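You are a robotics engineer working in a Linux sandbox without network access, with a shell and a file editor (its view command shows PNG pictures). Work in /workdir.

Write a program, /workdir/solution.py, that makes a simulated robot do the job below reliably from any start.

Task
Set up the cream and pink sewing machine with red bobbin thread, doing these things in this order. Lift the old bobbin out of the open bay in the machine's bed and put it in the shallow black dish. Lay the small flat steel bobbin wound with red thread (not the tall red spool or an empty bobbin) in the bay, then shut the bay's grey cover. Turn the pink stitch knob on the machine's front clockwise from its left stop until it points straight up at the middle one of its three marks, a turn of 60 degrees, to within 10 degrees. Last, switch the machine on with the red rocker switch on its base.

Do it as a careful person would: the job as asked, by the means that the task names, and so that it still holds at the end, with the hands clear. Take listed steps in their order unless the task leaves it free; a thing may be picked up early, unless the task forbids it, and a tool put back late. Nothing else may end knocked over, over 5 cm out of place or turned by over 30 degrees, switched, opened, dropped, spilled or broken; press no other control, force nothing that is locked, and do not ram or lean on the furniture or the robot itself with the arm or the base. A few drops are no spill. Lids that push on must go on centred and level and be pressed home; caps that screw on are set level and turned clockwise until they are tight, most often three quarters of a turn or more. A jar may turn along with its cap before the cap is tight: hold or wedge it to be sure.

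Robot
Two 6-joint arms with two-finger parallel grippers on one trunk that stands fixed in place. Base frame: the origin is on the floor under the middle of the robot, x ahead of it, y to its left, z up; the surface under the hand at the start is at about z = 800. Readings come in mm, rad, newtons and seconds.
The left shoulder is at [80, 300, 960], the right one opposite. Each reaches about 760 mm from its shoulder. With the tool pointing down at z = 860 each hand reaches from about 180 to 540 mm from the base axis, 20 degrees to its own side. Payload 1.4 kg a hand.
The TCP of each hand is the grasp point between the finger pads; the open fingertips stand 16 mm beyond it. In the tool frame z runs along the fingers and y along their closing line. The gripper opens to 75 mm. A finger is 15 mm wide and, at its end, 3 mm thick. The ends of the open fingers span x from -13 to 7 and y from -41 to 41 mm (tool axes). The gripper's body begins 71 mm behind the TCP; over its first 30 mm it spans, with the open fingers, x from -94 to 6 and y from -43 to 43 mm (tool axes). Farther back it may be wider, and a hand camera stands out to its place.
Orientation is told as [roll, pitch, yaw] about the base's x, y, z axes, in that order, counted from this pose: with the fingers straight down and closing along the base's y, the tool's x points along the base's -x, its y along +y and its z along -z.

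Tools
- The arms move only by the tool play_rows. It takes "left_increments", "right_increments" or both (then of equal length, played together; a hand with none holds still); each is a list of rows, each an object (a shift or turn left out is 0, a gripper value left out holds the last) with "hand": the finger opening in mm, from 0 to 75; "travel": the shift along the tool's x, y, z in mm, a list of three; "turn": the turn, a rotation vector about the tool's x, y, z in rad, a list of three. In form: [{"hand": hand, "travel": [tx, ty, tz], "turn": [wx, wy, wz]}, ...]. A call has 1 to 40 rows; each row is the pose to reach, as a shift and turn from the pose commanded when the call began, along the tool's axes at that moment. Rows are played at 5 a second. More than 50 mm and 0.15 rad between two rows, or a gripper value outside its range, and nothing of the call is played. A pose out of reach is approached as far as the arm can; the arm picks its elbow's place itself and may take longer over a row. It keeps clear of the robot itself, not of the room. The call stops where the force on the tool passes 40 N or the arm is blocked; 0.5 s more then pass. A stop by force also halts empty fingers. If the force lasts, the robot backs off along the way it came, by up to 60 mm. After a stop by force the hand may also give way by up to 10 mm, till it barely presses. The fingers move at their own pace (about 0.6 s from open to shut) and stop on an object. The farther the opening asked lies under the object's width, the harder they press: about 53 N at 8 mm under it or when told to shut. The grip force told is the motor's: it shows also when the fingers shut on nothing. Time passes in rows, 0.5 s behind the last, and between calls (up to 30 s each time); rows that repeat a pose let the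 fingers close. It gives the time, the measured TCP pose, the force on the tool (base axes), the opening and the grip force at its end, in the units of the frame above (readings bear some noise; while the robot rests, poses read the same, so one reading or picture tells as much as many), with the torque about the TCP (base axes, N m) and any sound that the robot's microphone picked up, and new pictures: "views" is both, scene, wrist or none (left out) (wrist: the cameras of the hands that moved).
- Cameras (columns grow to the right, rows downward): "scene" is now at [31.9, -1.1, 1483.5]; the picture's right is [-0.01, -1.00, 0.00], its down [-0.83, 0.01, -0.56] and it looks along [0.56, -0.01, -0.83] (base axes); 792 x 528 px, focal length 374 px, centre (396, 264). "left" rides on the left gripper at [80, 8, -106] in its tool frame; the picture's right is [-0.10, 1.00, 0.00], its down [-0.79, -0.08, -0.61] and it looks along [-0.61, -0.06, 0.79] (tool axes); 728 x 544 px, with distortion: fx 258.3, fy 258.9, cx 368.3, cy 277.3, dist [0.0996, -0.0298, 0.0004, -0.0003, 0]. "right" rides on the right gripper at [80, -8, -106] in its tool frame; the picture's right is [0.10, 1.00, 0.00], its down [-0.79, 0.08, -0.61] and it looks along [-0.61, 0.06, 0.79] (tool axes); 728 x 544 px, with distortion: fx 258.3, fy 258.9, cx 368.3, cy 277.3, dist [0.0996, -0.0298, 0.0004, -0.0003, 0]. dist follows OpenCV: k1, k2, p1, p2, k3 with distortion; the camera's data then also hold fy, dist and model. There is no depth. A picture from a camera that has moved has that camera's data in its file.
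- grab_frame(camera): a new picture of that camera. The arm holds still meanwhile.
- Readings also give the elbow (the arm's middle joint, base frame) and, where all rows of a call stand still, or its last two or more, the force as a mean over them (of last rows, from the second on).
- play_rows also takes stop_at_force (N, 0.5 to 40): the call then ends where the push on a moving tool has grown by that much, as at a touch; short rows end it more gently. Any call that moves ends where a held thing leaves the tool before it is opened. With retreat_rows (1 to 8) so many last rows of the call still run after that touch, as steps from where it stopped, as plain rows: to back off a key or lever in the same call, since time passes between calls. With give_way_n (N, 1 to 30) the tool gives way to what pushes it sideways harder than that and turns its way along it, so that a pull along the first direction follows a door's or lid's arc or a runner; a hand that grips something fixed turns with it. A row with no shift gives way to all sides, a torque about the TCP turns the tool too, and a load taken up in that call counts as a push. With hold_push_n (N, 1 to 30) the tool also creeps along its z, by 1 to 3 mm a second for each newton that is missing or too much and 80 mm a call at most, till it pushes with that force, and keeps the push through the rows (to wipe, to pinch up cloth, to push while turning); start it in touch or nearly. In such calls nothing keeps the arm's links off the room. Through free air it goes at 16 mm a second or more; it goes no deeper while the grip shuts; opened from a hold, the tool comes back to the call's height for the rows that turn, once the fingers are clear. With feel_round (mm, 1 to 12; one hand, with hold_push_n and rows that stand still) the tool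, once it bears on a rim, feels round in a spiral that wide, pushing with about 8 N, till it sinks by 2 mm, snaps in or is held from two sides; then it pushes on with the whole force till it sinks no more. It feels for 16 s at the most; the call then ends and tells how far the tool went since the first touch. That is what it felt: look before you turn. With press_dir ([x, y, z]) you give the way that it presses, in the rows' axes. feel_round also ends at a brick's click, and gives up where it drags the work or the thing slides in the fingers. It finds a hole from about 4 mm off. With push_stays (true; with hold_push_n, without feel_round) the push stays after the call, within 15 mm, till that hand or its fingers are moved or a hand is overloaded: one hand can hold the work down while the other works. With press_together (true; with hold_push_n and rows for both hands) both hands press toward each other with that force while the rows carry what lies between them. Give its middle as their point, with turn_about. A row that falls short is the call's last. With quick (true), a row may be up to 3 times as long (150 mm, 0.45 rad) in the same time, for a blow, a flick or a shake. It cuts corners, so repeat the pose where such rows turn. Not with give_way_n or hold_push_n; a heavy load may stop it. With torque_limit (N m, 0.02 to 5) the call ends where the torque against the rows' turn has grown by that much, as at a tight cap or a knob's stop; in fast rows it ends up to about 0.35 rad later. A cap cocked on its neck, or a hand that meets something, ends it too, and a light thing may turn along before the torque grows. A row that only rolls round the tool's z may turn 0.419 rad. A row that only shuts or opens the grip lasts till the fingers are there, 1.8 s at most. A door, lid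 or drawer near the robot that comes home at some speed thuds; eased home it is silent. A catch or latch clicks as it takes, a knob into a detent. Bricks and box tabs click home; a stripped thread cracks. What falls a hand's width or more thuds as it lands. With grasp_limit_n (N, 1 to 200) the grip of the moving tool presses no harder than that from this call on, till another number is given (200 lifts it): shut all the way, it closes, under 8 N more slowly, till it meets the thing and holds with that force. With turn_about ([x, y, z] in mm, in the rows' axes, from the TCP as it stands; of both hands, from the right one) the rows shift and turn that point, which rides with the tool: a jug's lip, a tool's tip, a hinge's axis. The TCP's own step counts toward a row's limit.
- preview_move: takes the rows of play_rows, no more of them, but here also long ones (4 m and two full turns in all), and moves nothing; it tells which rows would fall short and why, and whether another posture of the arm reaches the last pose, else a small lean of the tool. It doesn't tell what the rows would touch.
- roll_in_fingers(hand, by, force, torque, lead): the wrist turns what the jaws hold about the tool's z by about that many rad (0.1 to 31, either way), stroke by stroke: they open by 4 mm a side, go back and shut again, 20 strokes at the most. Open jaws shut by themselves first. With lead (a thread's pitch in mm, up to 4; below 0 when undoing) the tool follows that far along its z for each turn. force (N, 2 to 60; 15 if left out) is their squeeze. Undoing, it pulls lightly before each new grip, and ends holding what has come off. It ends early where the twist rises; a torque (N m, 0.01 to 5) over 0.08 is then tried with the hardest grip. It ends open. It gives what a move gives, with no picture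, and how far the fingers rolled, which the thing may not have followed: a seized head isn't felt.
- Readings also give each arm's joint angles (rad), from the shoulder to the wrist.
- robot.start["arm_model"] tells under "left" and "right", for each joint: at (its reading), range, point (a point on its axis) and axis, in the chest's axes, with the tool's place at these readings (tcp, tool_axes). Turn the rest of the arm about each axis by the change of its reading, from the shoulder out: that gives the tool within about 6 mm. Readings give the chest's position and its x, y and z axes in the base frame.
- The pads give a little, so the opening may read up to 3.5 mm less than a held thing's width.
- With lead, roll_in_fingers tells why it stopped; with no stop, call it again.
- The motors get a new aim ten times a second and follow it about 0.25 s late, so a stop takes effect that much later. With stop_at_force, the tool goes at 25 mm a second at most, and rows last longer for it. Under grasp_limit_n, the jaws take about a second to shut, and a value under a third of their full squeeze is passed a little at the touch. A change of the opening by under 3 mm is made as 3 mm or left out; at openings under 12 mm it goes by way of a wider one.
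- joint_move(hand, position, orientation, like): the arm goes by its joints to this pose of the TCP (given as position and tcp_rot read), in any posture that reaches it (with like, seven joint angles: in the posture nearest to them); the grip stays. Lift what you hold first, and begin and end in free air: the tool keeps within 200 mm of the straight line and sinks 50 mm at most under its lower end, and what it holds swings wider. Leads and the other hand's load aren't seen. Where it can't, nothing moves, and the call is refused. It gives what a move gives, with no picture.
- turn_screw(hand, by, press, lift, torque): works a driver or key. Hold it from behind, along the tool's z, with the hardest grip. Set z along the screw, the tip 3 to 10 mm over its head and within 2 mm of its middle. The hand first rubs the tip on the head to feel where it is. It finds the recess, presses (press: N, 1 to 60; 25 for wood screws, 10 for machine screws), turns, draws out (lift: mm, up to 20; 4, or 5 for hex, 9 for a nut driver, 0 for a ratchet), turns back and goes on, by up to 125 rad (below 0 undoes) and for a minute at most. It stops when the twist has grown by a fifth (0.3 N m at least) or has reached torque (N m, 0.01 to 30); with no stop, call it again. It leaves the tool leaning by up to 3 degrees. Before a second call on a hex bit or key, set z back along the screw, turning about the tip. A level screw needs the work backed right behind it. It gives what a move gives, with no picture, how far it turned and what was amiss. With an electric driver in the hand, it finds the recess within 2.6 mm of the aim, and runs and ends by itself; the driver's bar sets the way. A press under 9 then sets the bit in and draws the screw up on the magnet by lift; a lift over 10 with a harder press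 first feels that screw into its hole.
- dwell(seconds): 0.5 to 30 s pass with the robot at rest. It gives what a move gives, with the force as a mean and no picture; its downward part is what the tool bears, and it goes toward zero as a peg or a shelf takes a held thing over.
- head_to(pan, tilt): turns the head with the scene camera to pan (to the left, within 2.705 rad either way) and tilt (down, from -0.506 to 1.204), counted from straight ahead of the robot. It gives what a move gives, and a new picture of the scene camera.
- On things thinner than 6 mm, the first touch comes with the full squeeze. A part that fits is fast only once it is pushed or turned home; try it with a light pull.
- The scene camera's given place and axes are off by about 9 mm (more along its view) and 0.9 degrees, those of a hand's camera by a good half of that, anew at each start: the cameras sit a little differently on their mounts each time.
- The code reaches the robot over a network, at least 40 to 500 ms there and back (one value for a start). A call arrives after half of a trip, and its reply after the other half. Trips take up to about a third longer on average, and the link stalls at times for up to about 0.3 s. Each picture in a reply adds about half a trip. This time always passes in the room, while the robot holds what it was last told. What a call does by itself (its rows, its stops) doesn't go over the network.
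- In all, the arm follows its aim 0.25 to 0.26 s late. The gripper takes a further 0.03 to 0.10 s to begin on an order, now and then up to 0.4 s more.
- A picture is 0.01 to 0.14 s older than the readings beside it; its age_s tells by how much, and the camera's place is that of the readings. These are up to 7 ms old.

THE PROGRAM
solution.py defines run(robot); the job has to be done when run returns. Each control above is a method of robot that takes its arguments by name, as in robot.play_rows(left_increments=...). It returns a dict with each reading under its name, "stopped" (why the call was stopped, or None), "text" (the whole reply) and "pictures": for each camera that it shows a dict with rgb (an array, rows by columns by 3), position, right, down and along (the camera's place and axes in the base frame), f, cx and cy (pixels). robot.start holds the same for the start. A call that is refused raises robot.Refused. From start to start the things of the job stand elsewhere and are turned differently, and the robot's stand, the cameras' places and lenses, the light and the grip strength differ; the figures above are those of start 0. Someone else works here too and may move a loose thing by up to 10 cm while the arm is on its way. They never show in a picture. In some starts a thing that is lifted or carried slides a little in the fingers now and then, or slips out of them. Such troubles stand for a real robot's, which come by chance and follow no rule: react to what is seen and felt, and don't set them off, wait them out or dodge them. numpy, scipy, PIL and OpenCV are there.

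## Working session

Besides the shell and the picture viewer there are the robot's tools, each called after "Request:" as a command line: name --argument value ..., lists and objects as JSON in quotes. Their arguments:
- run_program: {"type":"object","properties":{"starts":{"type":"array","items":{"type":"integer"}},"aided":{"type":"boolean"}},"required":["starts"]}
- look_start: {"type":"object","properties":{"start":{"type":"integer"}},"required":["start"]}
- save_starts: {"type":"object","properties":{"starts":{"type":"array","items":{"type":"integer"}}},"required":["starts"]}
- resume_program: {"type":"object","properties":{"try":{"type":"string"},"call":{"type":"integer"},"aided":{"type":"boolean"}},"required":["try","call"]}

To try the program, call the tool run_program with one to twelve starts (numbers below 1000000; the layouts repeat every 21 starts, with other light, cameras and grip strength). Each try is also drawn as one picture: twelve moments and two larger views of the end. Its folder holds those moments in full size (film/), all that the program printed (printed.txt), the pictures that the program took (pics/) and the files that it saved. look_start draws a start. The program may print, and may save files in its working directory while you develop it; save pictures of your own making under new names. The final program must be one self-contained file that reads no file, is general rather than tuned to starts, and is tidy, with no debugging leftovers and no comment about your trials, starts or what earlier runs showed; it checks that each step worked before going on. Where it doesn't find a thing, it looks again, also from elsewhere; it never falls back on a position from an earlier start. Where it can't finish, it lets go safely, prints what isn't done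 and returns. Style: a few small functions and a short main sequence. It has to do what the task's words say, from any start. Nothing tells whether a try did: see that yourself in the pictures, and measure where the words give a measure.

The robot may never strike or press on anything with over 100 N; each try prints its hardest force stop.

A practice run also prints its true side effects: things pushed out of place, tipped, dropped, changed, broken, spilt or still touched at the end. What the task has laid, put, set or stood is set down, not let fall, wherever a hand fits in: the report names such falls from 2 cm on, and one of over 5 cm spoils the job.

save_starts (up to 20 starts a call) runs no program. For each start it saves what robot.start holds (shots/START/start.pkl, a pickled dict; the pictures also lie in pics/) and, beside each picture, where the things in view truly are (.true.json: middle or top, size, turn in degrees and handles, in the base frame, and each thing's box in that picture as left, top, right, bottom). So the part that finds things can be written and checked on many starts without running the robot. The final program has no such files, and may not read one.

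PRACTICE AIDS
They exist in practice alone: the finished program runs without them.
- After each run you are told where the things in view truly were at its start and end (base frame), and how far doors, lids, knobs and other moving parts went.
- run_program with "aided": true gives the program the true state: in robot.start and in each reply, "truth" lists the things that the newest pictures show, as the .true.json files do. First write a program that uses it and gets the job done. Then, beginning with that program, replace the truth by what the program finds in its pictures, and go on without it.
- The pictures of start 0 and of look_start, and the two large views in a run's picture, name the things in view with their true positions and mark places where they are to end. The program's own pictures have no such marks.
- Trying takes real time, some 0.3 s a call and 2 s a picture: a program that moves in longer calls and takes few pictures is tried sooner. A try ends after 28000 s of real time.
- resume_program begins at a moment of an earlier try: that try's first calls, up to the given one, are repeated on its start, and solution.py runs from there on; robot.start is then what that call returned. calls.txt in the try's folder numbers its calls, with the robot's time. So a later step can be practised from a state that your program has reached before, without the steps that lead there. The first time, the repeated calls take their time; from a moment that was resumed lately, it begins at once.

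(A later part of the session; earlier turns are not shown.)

Request:
run_program --starts '[100,101,102,103,104,105,106,107,108,109]'

```text
start 100: the program ran to its end; ended at 289 s after 192 calls; force stops 0; side effects: none; picture: runs/020_start100/film.png
truly, at the start (base frame, mm): fitted bobbin middle [540.0, 40.0, 849.0], turned 90.0 degrees; coin dish top [340.0, -130.0, 804.0], turned 90.0 degrees; red bobbin middle [390.0, 71.0, 806.0], turned 28.0 degrees; bobbin bay top [540.0, 40.0, 843.0], turned -90.0 degrees; bobbin cover middle [569.0, 40.0, 896.0], turned to 100.0 degrees (shut 0.0, open 100.0); stitch dial middle [563.0, -110.0, 990.0], turned to 0.0 degrees (shut 0.0, open 120.0); sewing machine power switch middle [512.0, -140.0, 829.0], turned to -12.0 degrees (shut -12.0, open 12.0); denim pocket middle [361.0, 382.0, 801.0], its own corners [[435.0, 324.0, 801.0], [418.0, 451.0, 801.0], [290.0, 439.0, 801.0], [308.0, 312.0, 801.0]], 100% lying open; worn knee panel middle [352.0, 203.0, 801.0], its own corners [[411.0, 121.0, 801.0], [431.0, 258.0, 801.0], [296.0, 282.0, 801.0], [276.0, 146.0, 801.0]], 100% lying open; red thread spool middle [505.0, -240.0, 827.0], turned -90.0 degrees; empty bobbin middle [515.0, -360.0, 806.0], turned -90.0 degrees; coin dish middle [340.0, -130.0, 807.0], turned 90.0 degrees; pin cushion middle [341.0, -501.0, 819.0]; sewing bench upper left drawer middle [415.0, -405.0, 689.0], slid to 0.0 (shut 0.0, open 328.0); sewing bench upper far left drawer middle [415.0, 185.0, 689.0], slid to 0.0 (shut 0.0, open 328.0); presser foot lever middle [572.0, 192.0, 1000.0], turned to 0.2 degrees (shut 0.0, open 50.0)
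truly, at the end (base frame, mm): fitted bobbin middle [342.0, -130.0, 810.0], turned 89.0 degrees; coin dish top [340.0, -130.0, 804.0], turned 90.0 degrees; bobbin bay top [540.0, 40.0, 843.0], turned -90.0 degrees; bobbin cover middle [528.0, 40.0, 863.0], turned to -0.0 degrees (shut 0.0, open 100.0); stitch dial middle [563.0, -110.0, 990.0], turned to 60.4 degrees (shut 0.0, open 120.0); sewing machine power switch middle [512.0, -140.0, 831.0], turned to 12.0 degrees (shut -12.0, open 12.0); denim pocket middle [361.0, 382.0, 801.0], its own corners [[435.0, 324.0, 801.0], [418.0, 451.0, 801.0], [290.0, 439.0, 801.0], [308.0, 312.0, 801.0]], 100% lying open; worn knee panel middle [352.0, 203.0, 801.0], its own corners [[411.0, 121.0, 801.0], [431.0, 258.0, 801.0], [296.0, 282.0, 801.0], [276.0, 146.0, 801.0]], 100% lying open; red thread spool middle [505.0, -240.0, 827.0], turned -90.0 degrees; coin dish middle [340.0, -130.0, 807.0], turned 90.0 degrees; empty bobbin middle [515.0, -360.0, 806.0], turned -90.0 degrees; presser foot lever middle [572.0, 192.0, 999.0], turned to 0.8 degrees (shut 0.0, open 50.0); pin cushion middle [341.0, -501.0, 819.0]; empty bobbin middle [515.0, -400.0, 806.0], turned -90.0 degrees; sewing machine sew key middle [577.0, 142.0, 990.0], slid to -0.0 (shut 0.0, open 3.0); sewing bench upper far left drawer middle [415.0, 185.0, 689.0], slid to 0.0 (shut 0.0, open 328.0)
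truly, parts that move: bobbin cover turns from 0 (shut) to 100 (open) degrees: 100 at the start, -0 to 100 on the way, -0 at the end; stitch dial turns from 0 (shut) to 120 (open) degrees: 0 at the start, 0 to 60.5 on the way, 60.4 at the end; sewing machine power switch turns from -12 (shut) to 12 (open) degrees: -12 at the start, -12 to 12 on the way, 12 at the end; sewing bench upper left drawer slides from 0 (shut) to 328 (open) mm: 0 at the start, 0 to 0 on the way, 0 at the end; sewing bench upper far left drawer slides from 0 (shut) to 328 (open) mm: 0 at the start, 0 to 0 on the way, 0 at the end; presser foot lever turns from 0 (shut) to 50 (open) degrees: 0.2 at the start, 0.2 to 0.8 on the way, 0.8 at the end; sewing machine sew key slides from 0 (shut) to 3 (open) mm: -0 at the start, -0 to -0 on the way, -0 at the end; sewing machine needle bar slides from 0 (shut) to 12 (open) mm: -0 at the start, -0 to -0 on the way, -0 at the end

start 101: the program ran to its end; ended at 308 s after 188 calls; force stops 0; side effects: none; picture: runs/020_start101/film.png
truly, at the start (base frame, mm): fitted bobbin middle [540.0, 40.0, 849.0], turned 90.0 degrees; coin dish top [340.0, -130.0, 804.0], turned 90.0 degrees; red bobbin middle [269.0, 30.0, 806.0], turned 106.0 degrees; bobbin bay top [540.0, 40.0, 843.0], turned -90.0 degrees; bobbin cover middle [569.0, 40.0, 896.0], turned to 100.0 degrees (shut 0.0, open 100.0); stitch dial middle [563.0, -110.0, 990.0], turned to 0.0 degrees (shut 0.0, open 120.0); sewing machine power switch middle [512.0, -140.0, 829.0], turned to -12.0 degrees (shut -12.0, open 12.0); denim pocket middle [361.0, 382.0, 801.0], its own corners [[435.0, 324.0, 801.0], [418.0, 451.0, 801.0], [290.0, 439.0, 801.0],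 [308.0, 312.0, 801.0]], 100% lying open; worn knee panel middle [352.0, 203.0, 801.0], its own corners [[411.0, 121.0, 801.0], [431.0, 258.0, 801.0], [296.0, 282.0, 801.0], [276.0, 146.0, 801.0]], 100% lying open; red thread spool middle [505.0, -240.0, 827.0], turned -90.0 degrees; empty bobbin middle [515.0, -360.0, 806.0], turned -90.0 degrees; coin dish middle [340.0, -130.0, 807.0], turned 90.0 degrees; pin cushion middle [341.0, -501.0, 819.0]; sewing bench upper left drawer middle [415.0, -405.0, 689.0], slid to 0.0 (shut 0.0, open 328.0); sewing bench upper far left drawer middle [415.0, 185.0, 689.0], slid to 0.0 (shut 0.0, open 328.0); presser foot lever middle [572.0, 192.0, 1000.0], turned to 0.2 degrees (shut 0.0, open 50.0)
truly, at the end (base frame, mm): fitted bobbin middle [338.0, -133.0, 810.0], turned 89.0 degrees; coin dish top [340.0, -130.0, 804.0], turned 90.0 degrees; bobbin bay top [540.0, 40.0, 843.0], turned -90.0 degrees; bobbin cover middle [528.0, 40.0, 863.0], turned to -0.0 degrees (shut 0.0, open 100.0); stitch dial middle [563.0, -110.0, 990.0], turned to 60.4 degrees (shut 0.0, open 120.0); sewing machine power switch middle [512.0, -140.0, 831.0], turned to 12.0 degrees (shut -12.0, open 12.0); worn knee panel middle [352.0, 203.0, 801.0], its own corners [[411.0, 121.0, 801.0], [431.0, 258.0, 801.0], [296.0, 282.0, 801.0], [276.0, 146.0, 801.0]], 100% lying open; denim pocket middle [361.0, 382.0, 801.0], its own corners [[435.0, 324.0, 801.0], [418.0, 451.0, 801.0], [290.0, 439.0, 801.0], [308.0, 312.0, 801.0]], 100% lying open; red thread spool middle [505.0, -240.0, 827.0], turned -90.0 degrees; coin dish middle [340.0, -130.0, 807.0], turned 90.0 degrees; empty bobbin middle [515.0, -360.0, 806.0], turned -90.0 degrees; presser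 foot lever middle [572.0, 192.0, 999.0], turned to 0.9 degrees (shut 0.0, open 50.0); pin cushion middle [341.0, -501.0, 819.0]; empty bobbin middle [515.0, -400.0, 806.0], turned -90.0 degrees; sewing machine sew key middle [577.0, 142.0, 990.0], slid to -0.0 (shut 0.0, open 3.0); sewing bench upper far left drawer middle [415.0, 185.0, 689.0], slid to 0.0 (shut 0.0, open 328.0)
truly, parts that move: bobbin cover turns from 0 (shut) to 100 (open) degrees: 100 at the start, -0 to 100 on the way, -0 at the end; stitch dial turns from 0 (shut) to 120 (open) degrees: 0 at the start, 0 to 60.5 on the way, 60.4 at the end; sewing machine power switch turns from -12 (shut) to 12 (open) degrees: -12 at the start, -12 to 12 on the way, 12 at the end; sewing bench upper left drawer slides from 0 (shut) to 328 (open) mm: 0 at the start, 0 to 0 on the way, 0 at the end; sewing bench upper far left drawer slides from 0 (shut) to 328 (open) mm: 0 at the start, 0 to 0 on the way, 0 at the end; presser foot lever turns from 0 (shut) to 50 (open) degrees: 0.2 at the start, 0.2 to 0.9 on the way, 0.9 at the end; sewing machine sew key slides from 0 (shut) to 3 (open) mm: -0 at the start, -0 to -0 on the way, -0 at the end; sewing machine needle bar slides from 0 (shut) to 12 (open) mm: -0 at the start, -0 to -0 on the way, -0 at the end

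start 102: the program ran to its end; ended at 289 s after 174 calls; force stops 0; side effects: none; picture: runs/020_start102/film.png
truly, at the start (base frame, mm): fitted bobbin middle [540.0, 40.0, 849.0], turned 90.0 degrees; coin dish top [340.0, -130.0, 804.0], turned 90.0 degrees; red bobbin middle [405.0, 99.0, 806.0], turned 6.0 degrees; bobbin bay top [540.0, 40.0, 843.0], turned -90.0 degrees; bobbin cover middle [569.0, 40.0, 896.0], turned to 100.0 degrees (shut 0.0, open 100.0); stitch dial middle [563.0, -110.0, 990.0], turned to 0.0 degrees (shut 0.0, open 120.0); sewing machine power switch middle [512.0, -140.0, 829.0], turned to -12.0 degrees (shut -12.0, open 12.0); denim pocket middle [361.0, 382.0, 801.0], its own corners [[435.0, 324.0, 801.0], [418.0, 451.0, 801.0], [290.0, 439.0, 801.0], [308.0, 312.0, 801.0]], 100% lying open; worn knee panel middle [352.0, 203.0, 801.0], its own corners [[411.0, 121.0, 801.0], [431.0, 258.0, 801.0], [296.0, 282.0, 801.0], [276.0, 146.0, 801.0]], 100% lying open; red thread spool middle [505.0, -240.0, 827.0], turned -90.0 degrees; empty bobbin middle [515.0, -360.0, 806.0], turned -90.0 degrees; coin dish middle [340.0, -130.0, 807.0], turned 90.0 degrees; pin cushion middle [341.0, -501.0, 819.0]; sewing bench upper left drawer middle [415.0, -405.0, 689.0], slid to 0.0 (shut 0.0, open 328.0); sewing bench upper far left drawer middle [415.0, 185.0, 689.0], slid to 0.0 (shut 0.0, open 328.0); presser foot lever middle [572.0, 192.0, 1000.0], turned to 0.2 degrees (shut 0.0, open 50.0)
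truly, at the end (base frame, mm): fitted bobbin middle [339.0, -130.0, 810.0], turned 90.0 degrees; coin dish top [340.0, -130.0, 804.0], turned 90.0 degrees; bobbin bay top [540.0, 40.0, 843.0], turned -90.0 degrees; bobbin cover middle [528.0, 40.0, 863.0], turned to -0.0 degrees (shut 0.0, open 100.0); stitch dial middle [563.0, -110.0, 990.0], turned to 59.1 degrees (shut 0.0, open 120.0); sewing machine power switch middle [512.0, -140.0, 831.0], turned to 12.0 degrees (shut -12.0, open 12.0); denim pocket middle [361.0, 382.0, 801.0], its own corners [[435.0, 324.0, 801.0], [418.0, 451.0, 801.0], [290.0, 439.0, 801.0], [308.0, 312.0, 801.0]], 100% lying open; worn knee panel middle [356.0, 196.0, 801.0], its own corners [[411.0, 112.0, 801.0], [437.0, 247.0, 801.0], [303.0, 277.0, 801.0], [278.0, 142.0, 801.0]], 100% lying open; red thread spool middle [505.0, -240.0, 827.0], turned -90.0 degrees; coin dish middle [340.0, -130.0, 807.0], turned 90.0 degrees; empty bobbin middle [515.0, -360.0, 806.0], turned -90.0 degrees; presser foot lever middle [572.0, 192.0, 999.0], turned to 0.8 degrees (shut 0.0, open 50.0); pin cushion middle [341.0, -501.0, 819.0]; empty bobbin middle [515.0, -400.0, 806.0], turned -90.0 degrees; sewing machine sew key middle [577.0, 142.0, 990.0], slid to -0.0 (shut 0.0, open 3.0); sewing bench upper far left drawer middle [415.0, 185.0, 689.0], slid to 0.0 (shut 0.0, open 328.0)
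truly, parts that move: bobbin cover turns from 0 (shut) to 100 (open) degrees: 100 at the start, -0 to 100 on the way, -0 at the end; stitch dial turns from 0 (shut) to 120 (open) degrees: 0 at the start, 0 to 59.1 on the way, 59.1 at the end; sewing machine power switch turns from -12 (shut) to 12 (open) degrees: -12 at the start, -12 to 12 on the way, 12 at the end; sewing bench upper left drawer slides from 0 (shut) to 328 (open) mm: 0 at the start, 0 to 0 on the way, 0 at the end; sewing bench upper far left drawer slides from 0 (shut) to 328 (open) mm: 0 at the start, 0 to 0 on the way, 0 at the end; presser foot lever turns from 0 (shut) to 50 (open) degrees: 0.2 at the start, 0.2 to 0.8 on the way, 0.8 at the end; sewing machine sew key slides from 0 (shut) to 3 (open) mm: -0 at the start, -0 to -0 on the way, -0 at the end; sewing machine needle bar slides from 0 (shut) to 12 (open) mm: -0 at the start, -0 to -0 on the way, -0 at the end

start 103: the program ran to its end; ended at 252 s after 176 calls; force stops 0; side effects: none; picture: runs/020_start103/film.png
truly, at the start (base frame, mm): fitted bobbin middle [590.0, 90.0, 849.0], turned 90.0 degrees; coin dish top [390.0, -80.0, 804.0], turned 90.0 degrees; red bobbin middle [325.0, 59.0, 806.0], turned 113.0 degrees; bobbin bay top [590.0, 90.0, 843.0], turned -90.0 degrees; bobbin cover middle [619.0, 90.0, 896.0], turned to 100.0 degrees (shut 0.0, open 100.0); stitch dial middle [613.0, -60.0, 990.0], turned to 0.0 degrees (shut 0.0, open 120.0); sewing machine power switch middle [562.0, -90.0, 829.0], turned to -12.0 degrees (shut -12.0, open 12.0); worn knee panel middle [402.0, 253.0, 801.0], its own corners [[461.0, 171.0, 801.0], [481.0, 308.0, 801.0], [346.0, 332.0, 801.0],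 [326.0, 196.0, 801.0]], 100% lying open; denim pocket middle [411.0, 432.0, 801.0], its own corners [[485.0, 374.0, 801.0], [468.0, 501.0, 801.0], [340.0, 489.0, 801.0], [358.0, 362.0, 801.0]], 100% lying open; pin cushion middle [391.0, -451.0, 819.0]; empty bobbin middle [565.0, -310.0, 806.0], turned -90.0 degrees; empty bobbin middle [565.0, -350.0, 806.0], turned -90.0 degrees; red thread spool middle [555.0, -190.0, 827.0], turned -90.0 degrees; sewing bench upper left drawer middle [465.0, -355.0, 689.0], slid to 0.0 (shut 0.0, open 328.0); sewing bench upper far left drawer middle [465.0, 235.0, 689.0], slid to 0.0 (shut 0.0, open 328.0); coin dish middle [390.0, -80.0, 807.0], turned 90.0 degrees
truly, at the end (base frame, mm): fitted bobbin middle [390.0, -82.0, 810.0], turned 89.0 degrees; coin dish top [390.0, -80.0, 804.0], turned 90.0 degrees; bobbin bay top [590.0, 90.0, 843.0], turned -90.0 degrees; bobbin cover middle [578.0, 90.0, 863.0], turned to -0.0 degrees (shut 0.0, open 100.0); stitch dial middle [613.0, -60.0, 990.0], turned to 58.8 degrees (shut 0.0, open 120.0); sewing machine power switch middle [562.0, -90.0, 831.0], turned to 12.0 degrees (shut -12.0, open 12.0); denim pocket middle [411.0, 432.0, 801.0], its own corners [[485.0, 374.0, 801.0], [468.0, 501.0, 801.0], [340.0, 489.0, 801.0], [358.0, 362.0, 801.0]], 100% lying open; worn knee panel middle [402.0, 253.0, 801.0], its own corners [[461.0, 171.0, 801.0], [481.0, 308.0, 801.0], [346.0, 332.0, 801.0], [326.0, 196.0, 801.0]], 100% lying open; red thread spool middle [555.0, -190.0, 827.0], turned -90.0 degrees; coin dish middle [390.0, -80.0, 807.0], turned 90.0 degrees; empty bobbin middle [565.0, -310.0, 806.0], turned -90.0 degrees; pin cushion middle [391.0, -451.0, 819.0];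 presser foot lever middle [622.0, 242.0, 999.0], turned to 0.8 degrees (shut 0.0, open 50.0); empty bobbin middle [565.0, -350.0, 806.0], turned -90.0 degrees; sewing machine sew key middle [627.0, 192.0, 990.0], slid to -0.0 (shut 0.0, open 3.0); sewing bench upper far left drawer middle [465.0, 235.0, 689.0], slid to 0.0 (shut 0.0, open 328.0)
truly, parts that move: bobbin cover turns from 0 (shut) to 100 (open) degrees: 100 at the start, -0 to 100 on the way, -0 at the end; stitch dial turns from 0 (shut) to 120 (open) degrees: 0 at the start, 0 to 58.8 on the way, 58.8 at the end; sewing machine power switch turns from -12 (shut) to 12 (open) degrees: -12 at the start, -12 to 12 on the way, 12 at the end; sewing bench upper left drawer slides from 0 (shut) to 328 (open) mm: 0 at the start, 0 to 0 on the way, 0 at the end; sewing bench upper far left drawer slides from 0 (shut) to 328 (open) mm: 0 at the start, 0 to 0 on the way, 0 at the end; presser foot lever turns from 0 (shut) to 50 (open) degrees: 0.2 at the start, 0.2 to 0.8 on the way, 0.8 at the end; sewing machine sew key slides from 0 (shut) to 3 (open) mm: -0 at the start, -0 to -0 on the way, -0 at the end; sewing machine needle bar slides from 0 (shut) to 12 (open) mm: -0 at the start, -0 to -0 on the way, -0 at the end

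start 104: the program ran to its end; ended at 314 s after 198 calls; force stops 0; side effects: none; picture: runs/020_start104/film.png
truly, at the start (base frame, mm): fitted bobbin middle [640.0, 40.0, 849.0], turned 90.0 degrees; coin dish top [440.0, -130.0, 804.0], turned 90.0 degrees; red bobbin middle [487.0, 1.0, 806.0], turned 62.0 degrees; bobbin bay top [640.0, 40.0, 843.0], turned -90.0 degrees; bobbin cover middle [669.0, 40.0, 896.0], turned to 100.0 degrees (shut 0.0, open 100.0); stitch dial middle [663.0, -110.0, 990.0], turned to 0.0 degrees (shut 0.0, open 120.0); sewing machine power switch middle [612.0, -140.0, 829.0], turned to -12.0 degrees (shut -12.0, open 12.0); denim pocket middle [461.0, 382.0, 801.0], its own corners [[535.0, 324.0, 801.0], [518.0, 451.0, 801.0], [390.0, 439.0, 801.0], [408.0, 312.0, 801.0]], 100% lying open; worn knee panel middle [452.0, 203.0, 801.0], its own corners [[511.0, 121.0, 801.0], [531.0, 258.0, 801.0], [396.0, 282.0, 801.0], [376.0, 146.0, 801.0]], 100% lying open; coin dish middle [440.0, -130.0, 807.0], turned 90.0 degrees; pin cushion middle [441.0, -501.0, 819.0]; red thread spool middle [605.0, -240.0, 827.0], turned -90.0 degrees; empty bobbin middle [615.0, -360.0, 806.0], turned -90.0 degrees; sewing bench upper left drawer middle [515.0, -405.0, 689.0], slid to 0.0 (shut 0.0, open 328.0); sewing bench upper far left drawer middle [515.0, 185.0, 689.0], slid to 0.0 (shut 0.0, open 328.0); presser foot lever middle [672.0, 192.0, 1000.0], turned to 0.2 degrees (shut 0.0, open 50.0)
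truly, at the end (base frame, mm): fitted bobbin middle [442.0, -134.0, 810.0], turned 70.0 degrees; coin dish top [440.0, -130.0, 804.0], turned 90.0 degrees; bobbin bay top [640.0, 40.0, 843.0], turned -90.0 degrees; bobbin cover middle [628.0, 40.0, 863.0], turned to -0.0 degrees (shut 0.0, open 100.0); stitch dial middle [663.0, -110.0, 990.0], turned to 59.8 degrees (shut 0.0, open 120.0); sewing machine power switch middle [612.0, -140.0, 831.0], turned to 12.0 degrees (shut -12.0, open 12.0); worn knee panel middle [452.0, 203.0, 801.0], its own corners [[511.0, 121.0, 801.0], [531.0, 258.0, 801.0], [396.0, 282.0, 801.0], [376.0, 146.0, 801.0]], 100% lying open; denim pocket middle [461.0, 382.0, 801.0], its own corners [[535.0, 324.0, 801.0], [518.0, 451.0, 801.0], [390.0, 439.0, 801.0], [408.0, 312.0, 801.0]], 100% lying open; red thread spool middle [605.0, -240.0, 827.0], turned -90.0 degrees; coin dish middle [440.0, -130.0, 807.0], turned 90.0 degrees; empty bobbin middle [615.0, -360.0, 806.0], turned -90.0 degrees; presser foot lever middle [672.0, 192.0, 999.0], turned to 0.9 degrees (shut 0.0, open 50.0); pin cushion middle [441.0, -501.0, 819.0]; empty bobbin middle [615.0, -400.0, 806.0], turned -90.0 degrees; sewing machine sew key middle [677.0, 142.0, 990.0], slid to -0.0 (shut 0.0, open 3.0); sewing bench upper far left drawer middle [515.0, 185.0, 689.0], slid to 0.0 (shut 0.0, open 328.0)
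truly, parts that move: bobbin cover turns from 0 (shut) to 100 (open) degrees: 100 at the start, -0 to 100 on the way, -0 at the end; stitch dial turns from 0 (shut) to 120 (open) degrees: 0 at the start, 0 to 59.8 on the way, 59.8 at the end; sewing machine power switch turns from -12 (shut) to 12 (open) degrees: -12 at the start, -12 to 12 on the way, 12 at the end; sewing bench upper left drawer slides from 0 (shut) to 328 (open) mm: 0 at the start, 0 to 0 on the way, 0 at the end; sewing bench upper far left drawer slides from 0 (shut) to 328 (open) mm: 0 at the start, 0 to 0 on the way, 0 at the end; presser foot lever turns from 0 (shut) to 50 (open) degrees: 0.2 at the start, 0.2 to 0.9 on the way, 0.9 at the end; sewing machine sew key slides from 0 (shut) to 3 (open) mm: -0 at the start, -0 to -0 on the way, -0 at the end; sewing machine needle bar slides from 0 (shut) to 12 (open) mm: -0 at the start, -0 to -0 on the way, -0 at the end

start 105: the program ran to its end; ended at 261 s after 207 calls; force stops 0; side effects: none; picture: runs/020_start105/film.png
truly, at the start (base frame, mm): fitted bobbin middle [640.0, 40.0, 849.0], turned 90.0 degrees; coin dish top [440.0, -130.0, 804.0], turned 90.0 degrees; red bobbin middle [567.0, 83.0, 806.0], turned 25.0 degrees; bobbin bay top [640.0, 40.0, 843.0], turned -90.0 degrees; bobbin cover middle [669.0, 40.0, 896.0], turned to 100.0 degrees (shut 0.0, open 100.0); stitch dial middle [663.0, -110.0, 990.0], turned to 0.0 degrees (shut 0.0, open 120.0); sewing machine power switch middle [612.0, -140.0, 829.0], turned to -12.0 degrees (shut -12.0, open 12.0); denim pocket middle [461.0, 382.0, 801.0], its own corners [[535.0, 324.0, 801.0], [518.0, 451.0, 801.0], [390.0, 439.0, 801.0],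 [408.0, 312.0, 801.0]], 100% lying open; worn knee panel middle [452.0, 203.0, 801.0], its own corners [[511.0, 121.0, 801.0], [531.0, 258.0, 801.0], [396.0, 282.0, 801.0], [376.0, 146.0, 801.0]], 100% lying open; coin dish middle [440.0, -130.0, 807.0], turned 90.0 degrees; pin cushion middle [441.0, -501.0, 819.0]; red thread spool middle [605.0, -240.0, 827.0], turned -90.0 degrees; empty bobbin middle [615.0, -360.0, 806.0], turned -90.0 degrees; sewing bench upper left drawer middle [515.0, -405.0, 689.0], slid to 0.0 (shut 0.0, open 328.0); sewing bench upper far left drawer middle [515.0, 185.0, 689.0], slid to 0.0 (shut 0.0, open 328.0); presser foot lever middle [672.0, 192.0, 1000.0], turned to 0.2 degrees (shut 0.0, open 50.0)
truly, at the end (base frame, mm): fitted bobbin middle [440.0, -132.0, 810.0], turned 70.0 degrees; coin dish top [440.0, -130.0, 804.0], turned 90.0 degrees; bobbin bay top [640.0, 40.0, 843.0], turned -90.0 degrees; bobbin cover middle [628.0, 40.0, 863.0], turned to -0.0 degrees (shut 0.0, open 100.0); stitch dial middle [663.0, -110.0, 990.0], turned to 58.2 degrees (shut 0.0, open 120.0); sewing machine power switch middle [612.0, -140.0, 831.0], turned to 12.0 degrees (shut -12.0, open 12.0); worn knee panel middle [452.0, 203.0, 801.0], its own corners [[511.0, 121.0, 801.0], [531.0, 258.0, 801.0], [396.0, 282.0, 801.0], [376.0, 146.0, 801.0]], 100% lying open; denim pocket middle [461.0, 382.0, 801.0], its own corners [[535.0, 324.0, 801.0], [518.0, 451.0, 801.0], [390.0, 439.0, 801.0], [408.0, 312.0, 801.0]], 100% lying open; red thread spool middle [605.0, -240.0, 827.0], turned -90.0 degrees; coin dish middle [440.0, -130.0, 807.0], turned 90.0 degrees; empty bobbin middle [615.0, -360.0, 806.0], turned -90.0 degrees; presser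 foot lever middle [672.0, 192.0, 999.0], turned to 0.8 degrees (shut 0.0, open 50.0); pin cushion middle [441.0, -501.0, 819.0]; empty bobbin middle [615.0, -400.0, 806.0], turned -90.0 degrees; sewing machine sew key middle [677.0, 142.0, 990.0], slid to -0.0 (shut 0.0, open 3.0); sewing bench upper far left drawer middle [515.0, 185.0, 689.0], slid to 0.0 (shut 0.0, open 328.0)
truly, parts that move: bobbin cover turns from 0 (shut) to 100 (open) degrees: 100 at the start, -0 to 100 on the way, -0 at the end; stitch dial turns from 0 (shut) to 120 (open) degrees: 0 at the start, 0 to 58.2 on the way, 58.2 at the end; sewing machine power switch turns from -12 (shut) to 12 (open) degrees: -12 at the start, -12 to 12 on the way, 12 at the end; sewing bench upper left drawer slides from 0 (shut) to 328 (open) mm: 0 at the start, 0 to 0 on the way, 0 at the end; sewing bench upper far left drawer slides from 0 (shut) to 328 (open) mm: 0 at the start, 0 to 0 on the way, 0 at the end; presser foot lever turns from 0 (shut) to 50 (open) degrees: 0.2 at the start, 0.2 to 0.8 on the way, 0.8 at the end; sewing machine sew key slides from 0 (shut) to 3 (open) mm: -0 at the start, -0 to -0 on the way, -0 at the end; sewing machine needle bar slides from 0 (shut) to 12 (open) mm: -0 at the start, -0 to -0 on the way, -0 at the end

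start 106: the program ran to its end; ended at 281 s after 187 calls; force stops 0; side effects: none; picture: runs/020_start106/film.png
truly, at the start (base frame, mm): fitted bobbin middle [590.0, 90.0, 849.0], turned 90.0 degrees; coin dish top [390.0, -80.0, 804.0], turned 90.0 degrees; red bobbin middle [451.0, 51.0, 806.0], turned 179.0 degrees; bobbin bay top [590.0, 90.0, 843.0], turned -90.0 degrees; bobbin cover middle [619.0, 90.0, 896.0], turned to 100.0 degrees (shut 0.0, open 100.0); stitch dial middle [613.0, -60.0, 990.0], turned to 0.0 degrees (shut 0.0, open 120.0); sewing machine power switch middle [562.0, -90.0, 829.0], turned to -12.0 degrees (shut -12.0, open 12.0); worn knee panel middle [402.0, 253.0, 801.0], its own corners [[461.0, 171.0, 801.0], [481.0, 308.0, 801.0], [346.0, 332.0, 801.0], [326.0, 196.0, 801.0]], 100% lying open; denim pocket middle [411.0, 432.0, 801.0], its own corners [[485.0, 374.0, 801.0], [468.0, 501.0, 801.0], [340.0, 489.0, 801.0], [358.0, 362.0, 801.0]], 100% lying open; pin cushion middle [391.0, -451.0, 819.0]; empty bobbin middle [565.0, -310.0, 806.0], turned -90.0 degrees; empty bobbin middle [565.0, -350.0, 806.0], turned -90.0 degrees; red thread spool middle [555.0, -190.0, 827.0], turned -90.0 degrees; sewing bench upper left drawer middle [465.0, -355.0, 689.0], slid to 0.0 (shut 0.0, open 328.0); sewing bench upper far left drawer middle [465.0, 235.0, 689.0], slid to 0.0 (shut 0.0, open 328.0); coin dish middle [390.0, -80.0, 807.0], turned 90.0 degrees
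truly, at the end (base frame, mm): fitted bobbin middle [388.0, -80.0, 810.0], turned 90.0 degrees; coin dish top [390.0, -80.0, 804.0], turned 90.0 degrees; bobbin bay top [590.0, 90.0, 843.0], turned -90.0 degrees; bobbin cover middle [578.0, 90.0, 863.0], turned to -0.0 degrees (shut 0.0, open 100.0); stitch dial middle [613.0, -60.0, 990.0], turned to 59.8 degrees (shut 0.0, open 120.0); sewing machine power switch middle [562.0, -90.0, 831.0], turned to 11.9 degrees (shut -12.0, open 12.0); worn knee panel middle [402.0, 253.0, 801.0], its own corners [[461.0, 171.0, 801.0], [481.0, 308.0, 801.0], [346.0, 332.0, 801.0], [326.0, 196.0, 801.0]], 100% lying open; denim pocket middle [411.0, 432.0, 801.0], its own corners [[485.0, 374.0, 801.0], [468.0, 501.0, 801.0], [340.0, 489.0, 801.0], [358.0, 362.0, 801.0]], 100% lying open; red thread spool middle [555.0, -190.0, 827.0], turned -90.0 degrees; coin dish middle [390.0, -80.0, 807.0], turned 90.0 degrees; empty bobbin middle [565.0, -310.0, 806.0], turned -90.0 degrees; presser foot lever middle [622.0, 242.0, 999.0], turned to 0.8 degrees (shut 0.0, open 50.0); pin cushion middle [391.0, -451.0, 819.0]; empty bobbin middle [565.0, -350.0, 806.0], turned -90.0 degrees; sewing machine sew key middle [627.0, 192.0, 990.0], slid to -0.0 (shut 0.0, open 3.0); sewing bench upper far left drawer middle [465.0, 235.0, 689.0], slid to 0.0 (shut 0.0, open 328.0)
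truly, parts that move: bobbin cover turns from 0 (shut) to 100 (open) degrees: 100 at the start, -0 to 100 on the way, -0 at the end; stitch dial turns from 0 (shut) to 120 (open) degrees: 0 at the start, 0 to 59.8 on the way, 59.8 at the end; sewing machine power switch turns from -12 (shut) to 12 (open) degrees: -12 at the start, -12 to 12 on the way, 11.9 at the end; sewing bench upper left drawer slides from 0 (shut) to 328 (open) mm: 0 at the start, 0 to 0 on the way, 0 at the end; sewing bench upper far left drawer slides from 0 (shut) to 328 (open) mm: 0 at the start, 0 to 0 on the way, 0 at the end; presser foot lever turns from 0 (shut) to 50 (open) degrees: 0.2 at the start, 0.2 to 0.8 on the way, 0.8 at the end; sewing machine sew key slides from 0 (shut) to 3 (open) mm: -0 at the start, -0 to -0 on the way, -0 at the end; sewing machine needle bar slides from 0 (shut) to 12 (open) mm: -0 at the start, -0 to -0 on the way, -0 at the end

start 107: the program ran to its end; ended at 254 s after 171 calls; force stops 0; side effects: none; picture: runs/020_start107/film.png
truly, at the start (base frame, mm): fitted bobbin middle [540.0, -10.0, 849.0], turned 90.0 degrees; coin dish top [340.0, -180.0, 804.0], turned 90.0 degrees; red bobbin middle [415.0, -86.0, 806.0], turned -136.0 degrees; bobbin bay top [540.0, -10.0, 843.0], turned -90.0 degrees; bobbin cover middle [569.0, -10.0, 896.0], turned to 100.0 degrees (shut 0.0, open 100.0); stitch dial middle [563.0, -160.0, 990.0], turned to 0.0 degrees (shut 0.0, open 120.0); sewing machine power switch middle [512.0, -190.0, 829.0], turned to -12.0 degrees (shut -12.0, open 12.0); denim pocket middle [361.0, 332.0, 801.0], its own corners [[435.0, 274.0, 801.0], [418.0, 401.0, 801.0], [290.0, 389.0,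 801.0], [308.0, 262.0, 801.0]], 100% lying open; red thread spool middle [505.0, -290.0, 827.0], turned -90.0 degrees; coin dish middle [340.0, -180.0, 807.0], turned 90.0 degrees; worn knee panel middle [352.0, 153.0, 801.0], its own corners [[411.0, 71.0, 801.0], [431.0, 208.0, 801.0], [296.0, 232.0, 801.0], [276.0, 96.0, 801.0]], 100% lying open; empty bobbin middle [515.0, -450.0, 806.0], turned -90.0 degrees; skirt hem panel middle [621.0, 331.0, 800.0], its own corners [[744.0, 275.0, 801.0], [738.0, 394.0, 801.0], [502.0, 383.0, 801.0], [507.0, 264.0, 801.0]], 100% lying open; sewing bench upper left drawer middle [415.0, -455.0, 689.0], slid to 0.0 (shut 0.0, open 328.0); sewing bench upper far left drawer middle [415.0, 135.0, 689.0], slid to 0.0 (shut 0.0, open 328.0); presser foot lever middle [572.0, 142.0, 1000.0], turned to 0.2 degrees (shut 0.0, open 50.0)
truly, at the end (base frame, mm): fitted bobbin middle [340.0, -180.0, 810.0], turned 89.0 degrees; coin dish top [340.0, -180.0, 804.0], turned 90.0 degrees; bobbin bay top [540.0, -10.0, 843.0], turned -90.0 degrees; bobbin cover middle [528.0, -10.0, 863.0], turned to -0.0 degrees (shut 0.0, open 100.0); stitch dial middle [563.0, -160.0, 990.0], turned to 60.1 degrees (shut 0.0, open 120.0); sewing machine power switch middle [512.0, -190.0, 831.0], turned to 12.0 degrees (shut -12.0, open 12.0); worn knee panel middle [352.0, 153.0, 801.0], its own corners [[411.0, 71.0, 801.0], [431.0, 208.0, 801.0], [296.0, 232.0, 801.0], [276.0, 96.0, 801.0]], 100% lying open; denim pocket middle [361.0, 332.0, 801.0], its own corners [[435.0, 274.0, 801.0], [418.0, 401.0, 801.0], [290.0, 389.0, 801.0], [308.0, 262.0, 801.0]], 100% lying open; red thread spool middle [505.0, -290.0, 827.0], turned -90.0 degrees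; coin dish middle [340.0, -180.0, 807.0], turned 90.0 degrees; empty bobbin middle [515.0, -410.0, 806.0], turned -90.0 degrees; pin cushion middle [341.0, -551.0, 819.0]; presser foot lever middle [572.0, 142.0, 999.0], turned to 0.8 degrees (shut 0.0, open 50.0); empty bobbin middle [515.0, -450.0, 806.0], turned -90.0 degrees; sewing machine sew key middle [577.0, 92.0, 990.0], slid to -0.0 (shut 0.0, open 3.0); sewing bench upper far left drawer middle [415.0, 135.0, 689.0], slid to 0.0 (shut 0.0, open 328.0)
truly, parts that move: bobbin cover turns from 0 (shut) to 100 (open) degrees: 100 at the start, -0 to 100 on the way, -0 at the end; stitch dial turns from 0 (shut) to 120 (open) degrees: 0 at the start, 0 to 60.1 on the way, 60.1 at the end; sewing machine power switch turns from -12 (shut) to 12 (open) degrees: -12 at the start, -12 to 12 on the way, 12 at the end; sewing bench upper left drawer slides from 0 (shut) to 328 (open) mm: 0 at the start, 0 to 0 on the way, 0 at the end; sewing bench upper far left drawer slides from 0 (shut) to 328 (open) mm: 0 at the start, 0 to 0 on the way, 0 at the end; presser foot lever turns from 0 (shut) to 50 (open) degrees: 0.2 at the start, 0.2 to 0.8 on the way, 0.8 at the end; sewing machine sew key slides from 0 (shut) to 3 (open) mm: -0 at the start, -0 to -0 on the way, -0 at the end; sewing machine needle bar slides from 0 (shut) to 12 (open) mm: -0 at the start, -0 to -0 on the way, -0 at the end

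start 108: the program ran to its end; ended at 325 s after 176 calls; force stops 0; side effects: none; picture: runs/020_start108/film.png
truly, at the start (base frame, mm): fitted bobbin middle [540.0, 40.0, 849.0], turned 90.0 degrees; coin dish top [340.0, -130.0, 804.0], turned 90.0 degrees; red bobbin middle [475.0, 88.0, 806.0], turned -13.0 degrees; bobbin bay top [540.0, 40.0, 843.0], turned -90.0 degrees; bobbin cover middle [569.0, 40.0, 896.0], turned to 100.0 degrees (shut 0.0, open 100.0); stitch dial middle [563.0, -110.0, 990.0], turned to 0.0 degrees (shut 0.0, open 120.0); sewing machine power switch middle [512.0, -140.0, 829.0], turned to -12.0 degrees (shut -12.0, open 12.0); denim pocket middle [361.0, 382.0, 801.0], its own corners [[435.0, 324.0, 801.0], [418.0, 451.0, 801.0], [290.0, 439.0, 801.0], [308.0, 312.0, 801.0]], 100% lying open; worn knee panel middle [352.0, 203.0, 801.0], its own corners [[411.0, 121.0, 801.0], [431.0, 258.0, 801.0], [296.0, 282.0, 801.0], [276.0, 146.0, 801.0]], 100% lying open; red thread spool middle [505.0, -240.0, 827.0], turned -90.0 degrees; empty bobbin middle [515.0, -360.0, 806.0], turned -90.0 degrees; coin dish middle [340.0, -130.0, 807.0], turned 90.0 degrees; pin cushion middle [341.0, -501.0, 819.0]; sewing bench upper left drawer middle [415.0, -405.0, 689.0], slid to 0.0 (shut 0.0, open 328.0); sewing bench upper far left drawer middle [415.0, 185.0, 689.0], slid to 0.0 (shut 0.0, open 328.0); presser foot lever middle [572.0, 192.0, 1000.0], turned to 0.2 degrees (shut 0.0, open 50.0)
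truly, at the end (base frame, mm): fitted bobbin middle [341.0, -129.0, 810.0], turned 90.0 degrees; coin dish top [340.0, -130.0, 804.0], turned 90.0 degrees; bobbin bay top [540.0, 40.0, 843.0], turned -90.0 degrees; bobbin cover middle [528.0, 40.0, 863.0], turned to -0.0 degrees (shut 0.0, open 100.0); stitch dial middle [563.0, -110.0, 990.0], turned to 60.0 degrees (shut 0.0, open 120.0); sewing machine power switch middle [512.0, -140.0, 831.0], turned to 12.0 degrees (shut -12.0, open 12.0); worn knee panel middle [352.0, 203.0, 801.0], its own corners [[411.0, 121.0, 801.0], [431.0, 258.0, 801.0], [296.0, 282.0, 801.0], [276.0, 146.0, 801.0]], 100% lying open; denim pocket middle [361.0, 382.0, 801.0], its own corners [[435.0, 324.0, 801.0], [418.0, 451.0, 801.0], [290.0, 439.0, 801.0], [308.0, 312.0, 801.0]], 100% lying open; red thread spool middle [505.0, -240.0, 827.0], turned -90.0 degrees; coin dish middle [340.0, -130.0, 807.0], turned 90.0 degrees; empty bobbin middle [515.0, -360.0, 806.0], turned -90.0 degrees; presser foot lever middle [572.0, 192.0, 999.0], turned to 0.9 degrees (shut 0.0, open 50.0); pin cushion middle [341.0, -501.0, 819.0]; empty bobbin middle [515.0, -400.0, 806.0], turned -90.0 degrees; sewing machine sew key middle [577.0, 142.0, 990.0], slid to -0.0 (shut 0.0, open 3.0); sewing bench upper far left drawer middle [415.0, 185.0, 689.0], slid to 0.0 (shut 0.0, open 328.0)
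truly, parts that move: bobbin cover turns from 0 (shut) to 100 (open) degrees: 100 at the start, -0 to 100 on the way, -0 at the end; stitch dial turns from 0 (shut) to 120 (open) degrees: 0 at the start, 0 to 60.1 on the way, 60 at the end; sewing machine power switch turns from -12 (shut) to 12 (open) degrees: -12 at the start, -12 to 12 on the way, 12 at the end; sewing bench upper left drawer slides from 0 (shut) to 328 (open) mm: 0 at the start, 0 to 0 on the way, 0 at the end; sewing bench upper far left drawer slides from 0 (shut) to 328 (open) mm: 0 at the start, 0 to 0 on the way, 0 at the end; presser foot lever turns from 0 (shut) to 50 (open) degrees: 0.2 at the start, 0.2 to 0.9 on the way, 0.9 at the end; sewing machine sew key slides from 0 (shut) to 3 (open) mm: -0 at the start, -0 to -0 on the way, -0 at the end; sewing machine needle bar slides from 0 (shut) to 12 (open) mm: -0 at the start, -0 to -0 on the way, -0 at the end

start 109: the program ran to its end; ended at 246 s after 180 calls; force stops 0; side effects: none; picture: runs/020_start109/film.png
truly, at the start (base frame, mm): fitted bobbin middle [540.0, 40.0, 849.0], turned 90.0 degrees; coin dish top [340.0, -130.0, 804.0], turned 90.0 degrees; red bobbin middle [282.0, 89.0, 806.0], turned 137.0 degrees; bobbin bay top [540.0, 40.0, 843.0], turned -90.0 degrees; bobbin cover middle [569.0, 40.0, 896.0], turned to 100.0 degrees (shut 0.0, open 100.0); stitch dial middle [563.0, -110.0, 990.0], turned to 0.0 degrees (shut 0.0, open 120.0); sewing machine power switch middle [512.0, -140.0, 829.0], turned to -12.0 degrees (shut -12.0, open 12.0); denim pocket middle [361.0, 382.0, 801.0], its own corners [[435.0, 324.0, 801.0], [418.0, 451.0, 801.0], [290.0, 439.0, 801.0], [308.0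, 312.0, 801.0]], 100% lying open; red thread spool middle [505.0, -240.0, 827.0], turned -90.0 degrees; worn knee panel middle [352.0, 203.0, 801.0], its own corners [[411.0, 121.0, 801.0], [431.0, 258.0, 801.0], [296.0, 282.0, 801.0], [276.0, 146.0, 801.0]], 100% lying open; empty bobbin middle [515.0, -360.0, 806.0], turned -90.0 degrees; coin dish middle [340.0, -130.0, 807.0], turned 90.0 degrees; pin cushion middle [341.0, -501.0, 819.0]; sewing bench upper left drawer middle [415.0, -405.0, 689.0], slid to 0.0 (shut 0.0, open 328.0); sewing bench upper far left drawer middle [415.0, 185.0, 689.0], slid to 0.0 (shut 0.0, open 328.0); presser foot lever middle [572.0, 192.0, 1000.0], turned to 0.2 degrees (shut 0.0, open 50.0)
truly, at the end (base frame, mm): fitted bobbin middle [337.0, -130.0, 810.0], turned 85.0 degrees; coin dish top [340.0, -130.0, 804.0], turned 90.0 degrees; bobbin bay top [540.0, 40.0, 843.0], turned -90.0 degrees; bobbin cover middle [528.0, 40.0, 863.0], turned to -0.0 degrees (shut 0.0, open 100.0); stitch dial middle [563.0, -110.0, 990.0], turned to 59.3 degrees (shut 0.0, open 120.0); sewing machine power switch middle [512.0, -140.0, 831.0], turned to 12.0 degrees (shut -12.0, open 12.0); worn knee panel middle [352.0, 203.0, 801.0], its own corners [[411.0, 121.0, 801.0], [431.0, 258.0, 801.0], [296.0, 282.0, 801.0], [276.0, 146.0, 801.0]], 100% lying open; denim pocket middle [361.0, 382.0, 801.0], its own corners [[435.0, 324.0, 801.0], [418.0, 451.0, 801.0], [290.0, 439.0, 801.0], [308.0, 312.0, 801.0]], 100% lying open; red thread spool middle [505.0, -240.0, 827.0], turned -90.0 degrees; coin dish middle [340.0, -130.0, 807.0], turned 90.0 degrees; empty bobbin middle [515.0, -360.0, 806.0], turned -90.0 degrees; presser foot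 lever middle [572.0, 192.0, 999.0], turned to 0.8 degrees (shut 0.0, open 50.0); pin cushion middle [341.0, -501.0, 819.0]; empty bobbin middle [515.0, -400.0, 806.0], turned -90.0 degrees; sewing machine sew key middle [577.0, 142.0, 990.0], slid to -0.0 (shut 0.0, open 3.0); sewing bench upper far left drawer middle [415.0, 185.0, 689.0], slid to 0.0 (shut 0.0, open 328.0)
truly, parts that move: bobbin cover turns from 0 (shut) to 100 (open) degrees: 100 at the start, -0 to 100 on the way, -0 at the end; stitch dial turns from 0 (shut) to 120 (open) degrees: 0 at the start, 0 to 59.3 on the way, 59.3 at the end; sewing machine power switch turns from -12 (shut) to 12 (open) degrees: -12 at the start, -12 to 12 on the way, 12 at the end; sewing bench upper left drawer slides from 0 (shut) to 328 (open) mm: 0 at the start, 0 to 0 on the way, 0 at the end; sewing bench upper far left drawer slides from 0 (shut) to 328 (open) mm: 0 at the start, 0 to 0 on the way, 0 at the end; presser foot lever turns from 0 (shut) to 50 (open) degrees: 0.2 at the start, 0.2 to 0.8 on the way, 0.8 at the end; sewing machine sew key slides from 0 (shut) to 3 (open) mm: -0 at the start, -0 to -0 on the way, -0 at the end; sewing machine needle bar slides from 0 (shut) to 12 (open) mm: -0 at the start, -0 to -0 on the way, -0 at the end
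```

```bash
cd /workdir; cp solution.py dev/final_020.py; ls runs/020_start100 runs/020_start100/pics | head -80; cat runs/020_start10*/printed.txt; sed -n 95,125p runs/020_start100/calls.txt | cut -c1-150
```

```text
runs/020_start100:
calls.txt
film
film.png
pics
printed.txt
solution.py

runs/020_start100/pics:
000_left.json
000_left.png
000_right.json
000_right.png
000_scene.json
000_scene.png
002_right.json
002_right.png
005_left.json
005_left.png
006_scene.json
006_scene.png
009_left.json
009_left.png
012_left.json
012_left.png
016_left.json
016_left.png
018_left.json
018_left.png
022_left.json
022_left.png
041_left.json
041_left.png
044_left.json
044_left.png
054_left.json
054_left.png
057_left.json
057_left.png
060_left.json
060_left.png
064_left.json
064_left.png
067_left.json
067_left.png
070_left.json
070_left.png
072_left.json
072_left.png
075_left.json
075_left.png
080_left.json
080_left.png
083_left.json
083_left.png
098_left.json
098_left.png
100_left.json
100_left.png
103_left.json
103_left.png
125_left.json
125_left.png
127_left.json
127_left.png
129_left.json
129_left.png
135_left.json
135_left.png
175_left.json
175_left.png
179_right.json
179_right.png
182_right.json
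182_right.png
184_right.json
184_right.png
187_right.json
187_right.png
205_right.json
95 136.7 s play_rows
96 138.0 s play_rows
97 139.3 s play_rows
98 140.5 s play_rows
99 141.8 s play_rows
100 143.6 s play_rows
101 143.8 s preview_move
102 145.6 s play_rows
103 146.4 s play_rows
104 148.3 s play_rows
105 149.2 s play_rows
106 151.3 s play_rows
107 152.1 s play_rows
108 153.5 s play_rows
109 154.7 s play_rows
110 156.0 s play_rows
111 157.2 s play_rows
112 158.1 s play_rows
113 159.5 s play_rows
114 160.8 s play_rows
115 162.0 s play_rows
116 163.4 s play_rows
117 164.7 s play_rows
118 167.5 s play_rows
119 168.8 s play_rows
120 170.0 s play_rows
121 171.3 s play_rows
122 172.5 s play_rows
123 173.8 s play_rows
124 175.0 s play_rows
125 176.3 s play_rows
```

View /workdir/runs/020_start102/film.png

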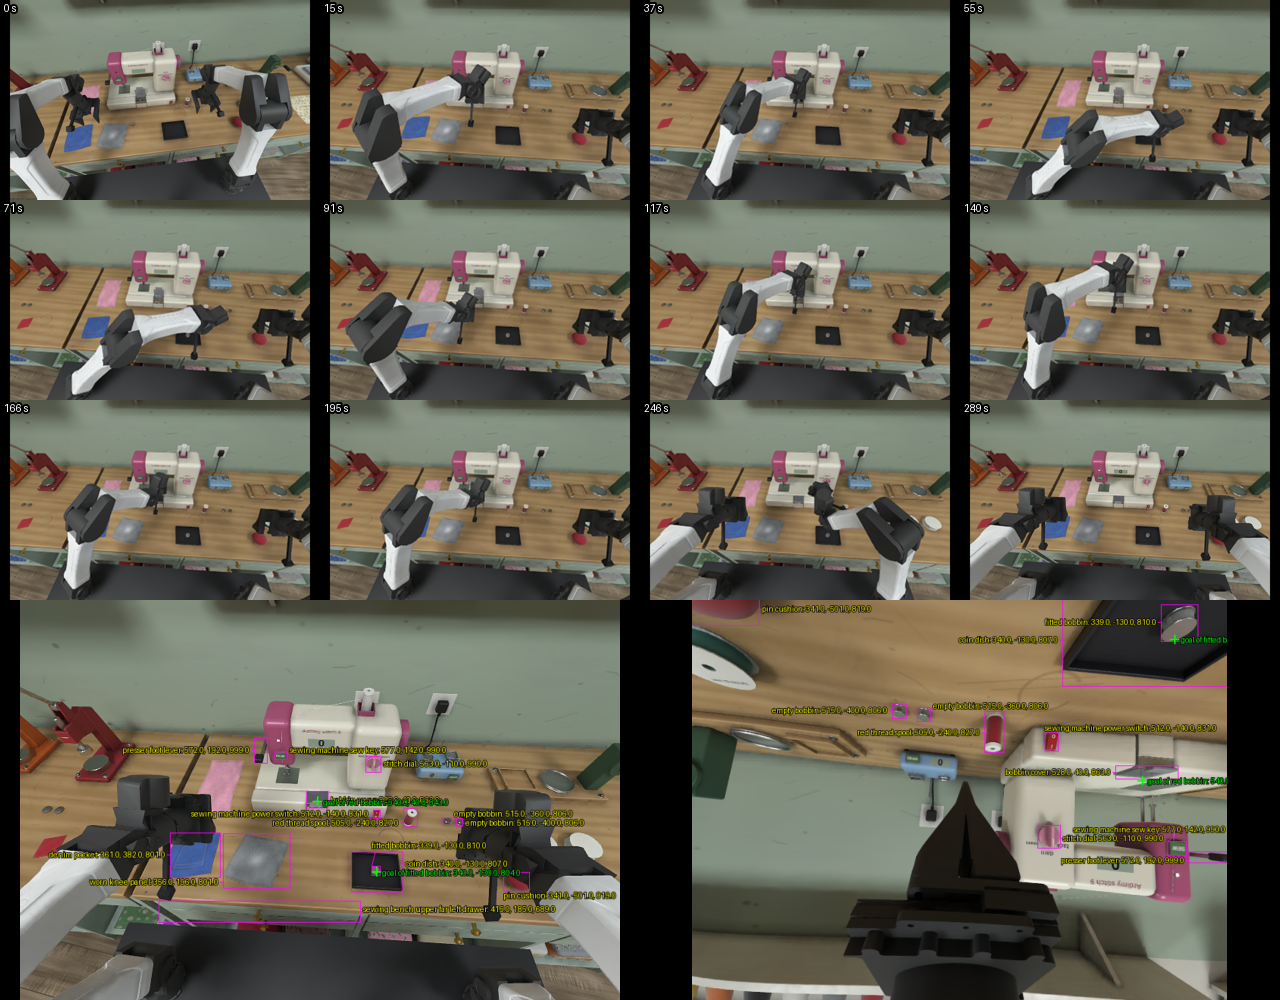

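```bash
cd /workdir; cat > dev/baym.py <<'E'
import sys,glob,cv2,numpy as np
T=[]
for d in sorted(glob.glob('/workdir/runs/'+sys.argv[1]+'*')):
    P=sorted(glob.glob(d+'/pics/*_left.png'),key=lambda p:int(p.split('/')[-1].split('_')[0]))
    row=[]
    for p,box in ((P[-8],(250,60,490,300)),(P[-5],(280,30,460,210))):
        im=cv2.imread(p)[box[1]:box[3],box[0]:box[2]]
        row.append(cv2.resize(cv2.rotate(im,cv2.ROTATE_180),(240,240),interpolation=cv2.INTER_CUBIC))
    t=np.vstack(row); cv2.putText(t,d.split('start')[-1],(4,18),0,.6,(0,255,255),2); T.append(t)
n=5 if len(T)<=10 else 6
T+= [T[0]*0]*(-len(T)%n)
cv2.imwrite('/workdir/dev/bay_'+sys.argv[1]+'.png',np.vstack([np.hstack(T[i:i+n]) for i in range(0,len(T),n)]))
E
python dev/baym.py 020
```

```text
(no output)
```

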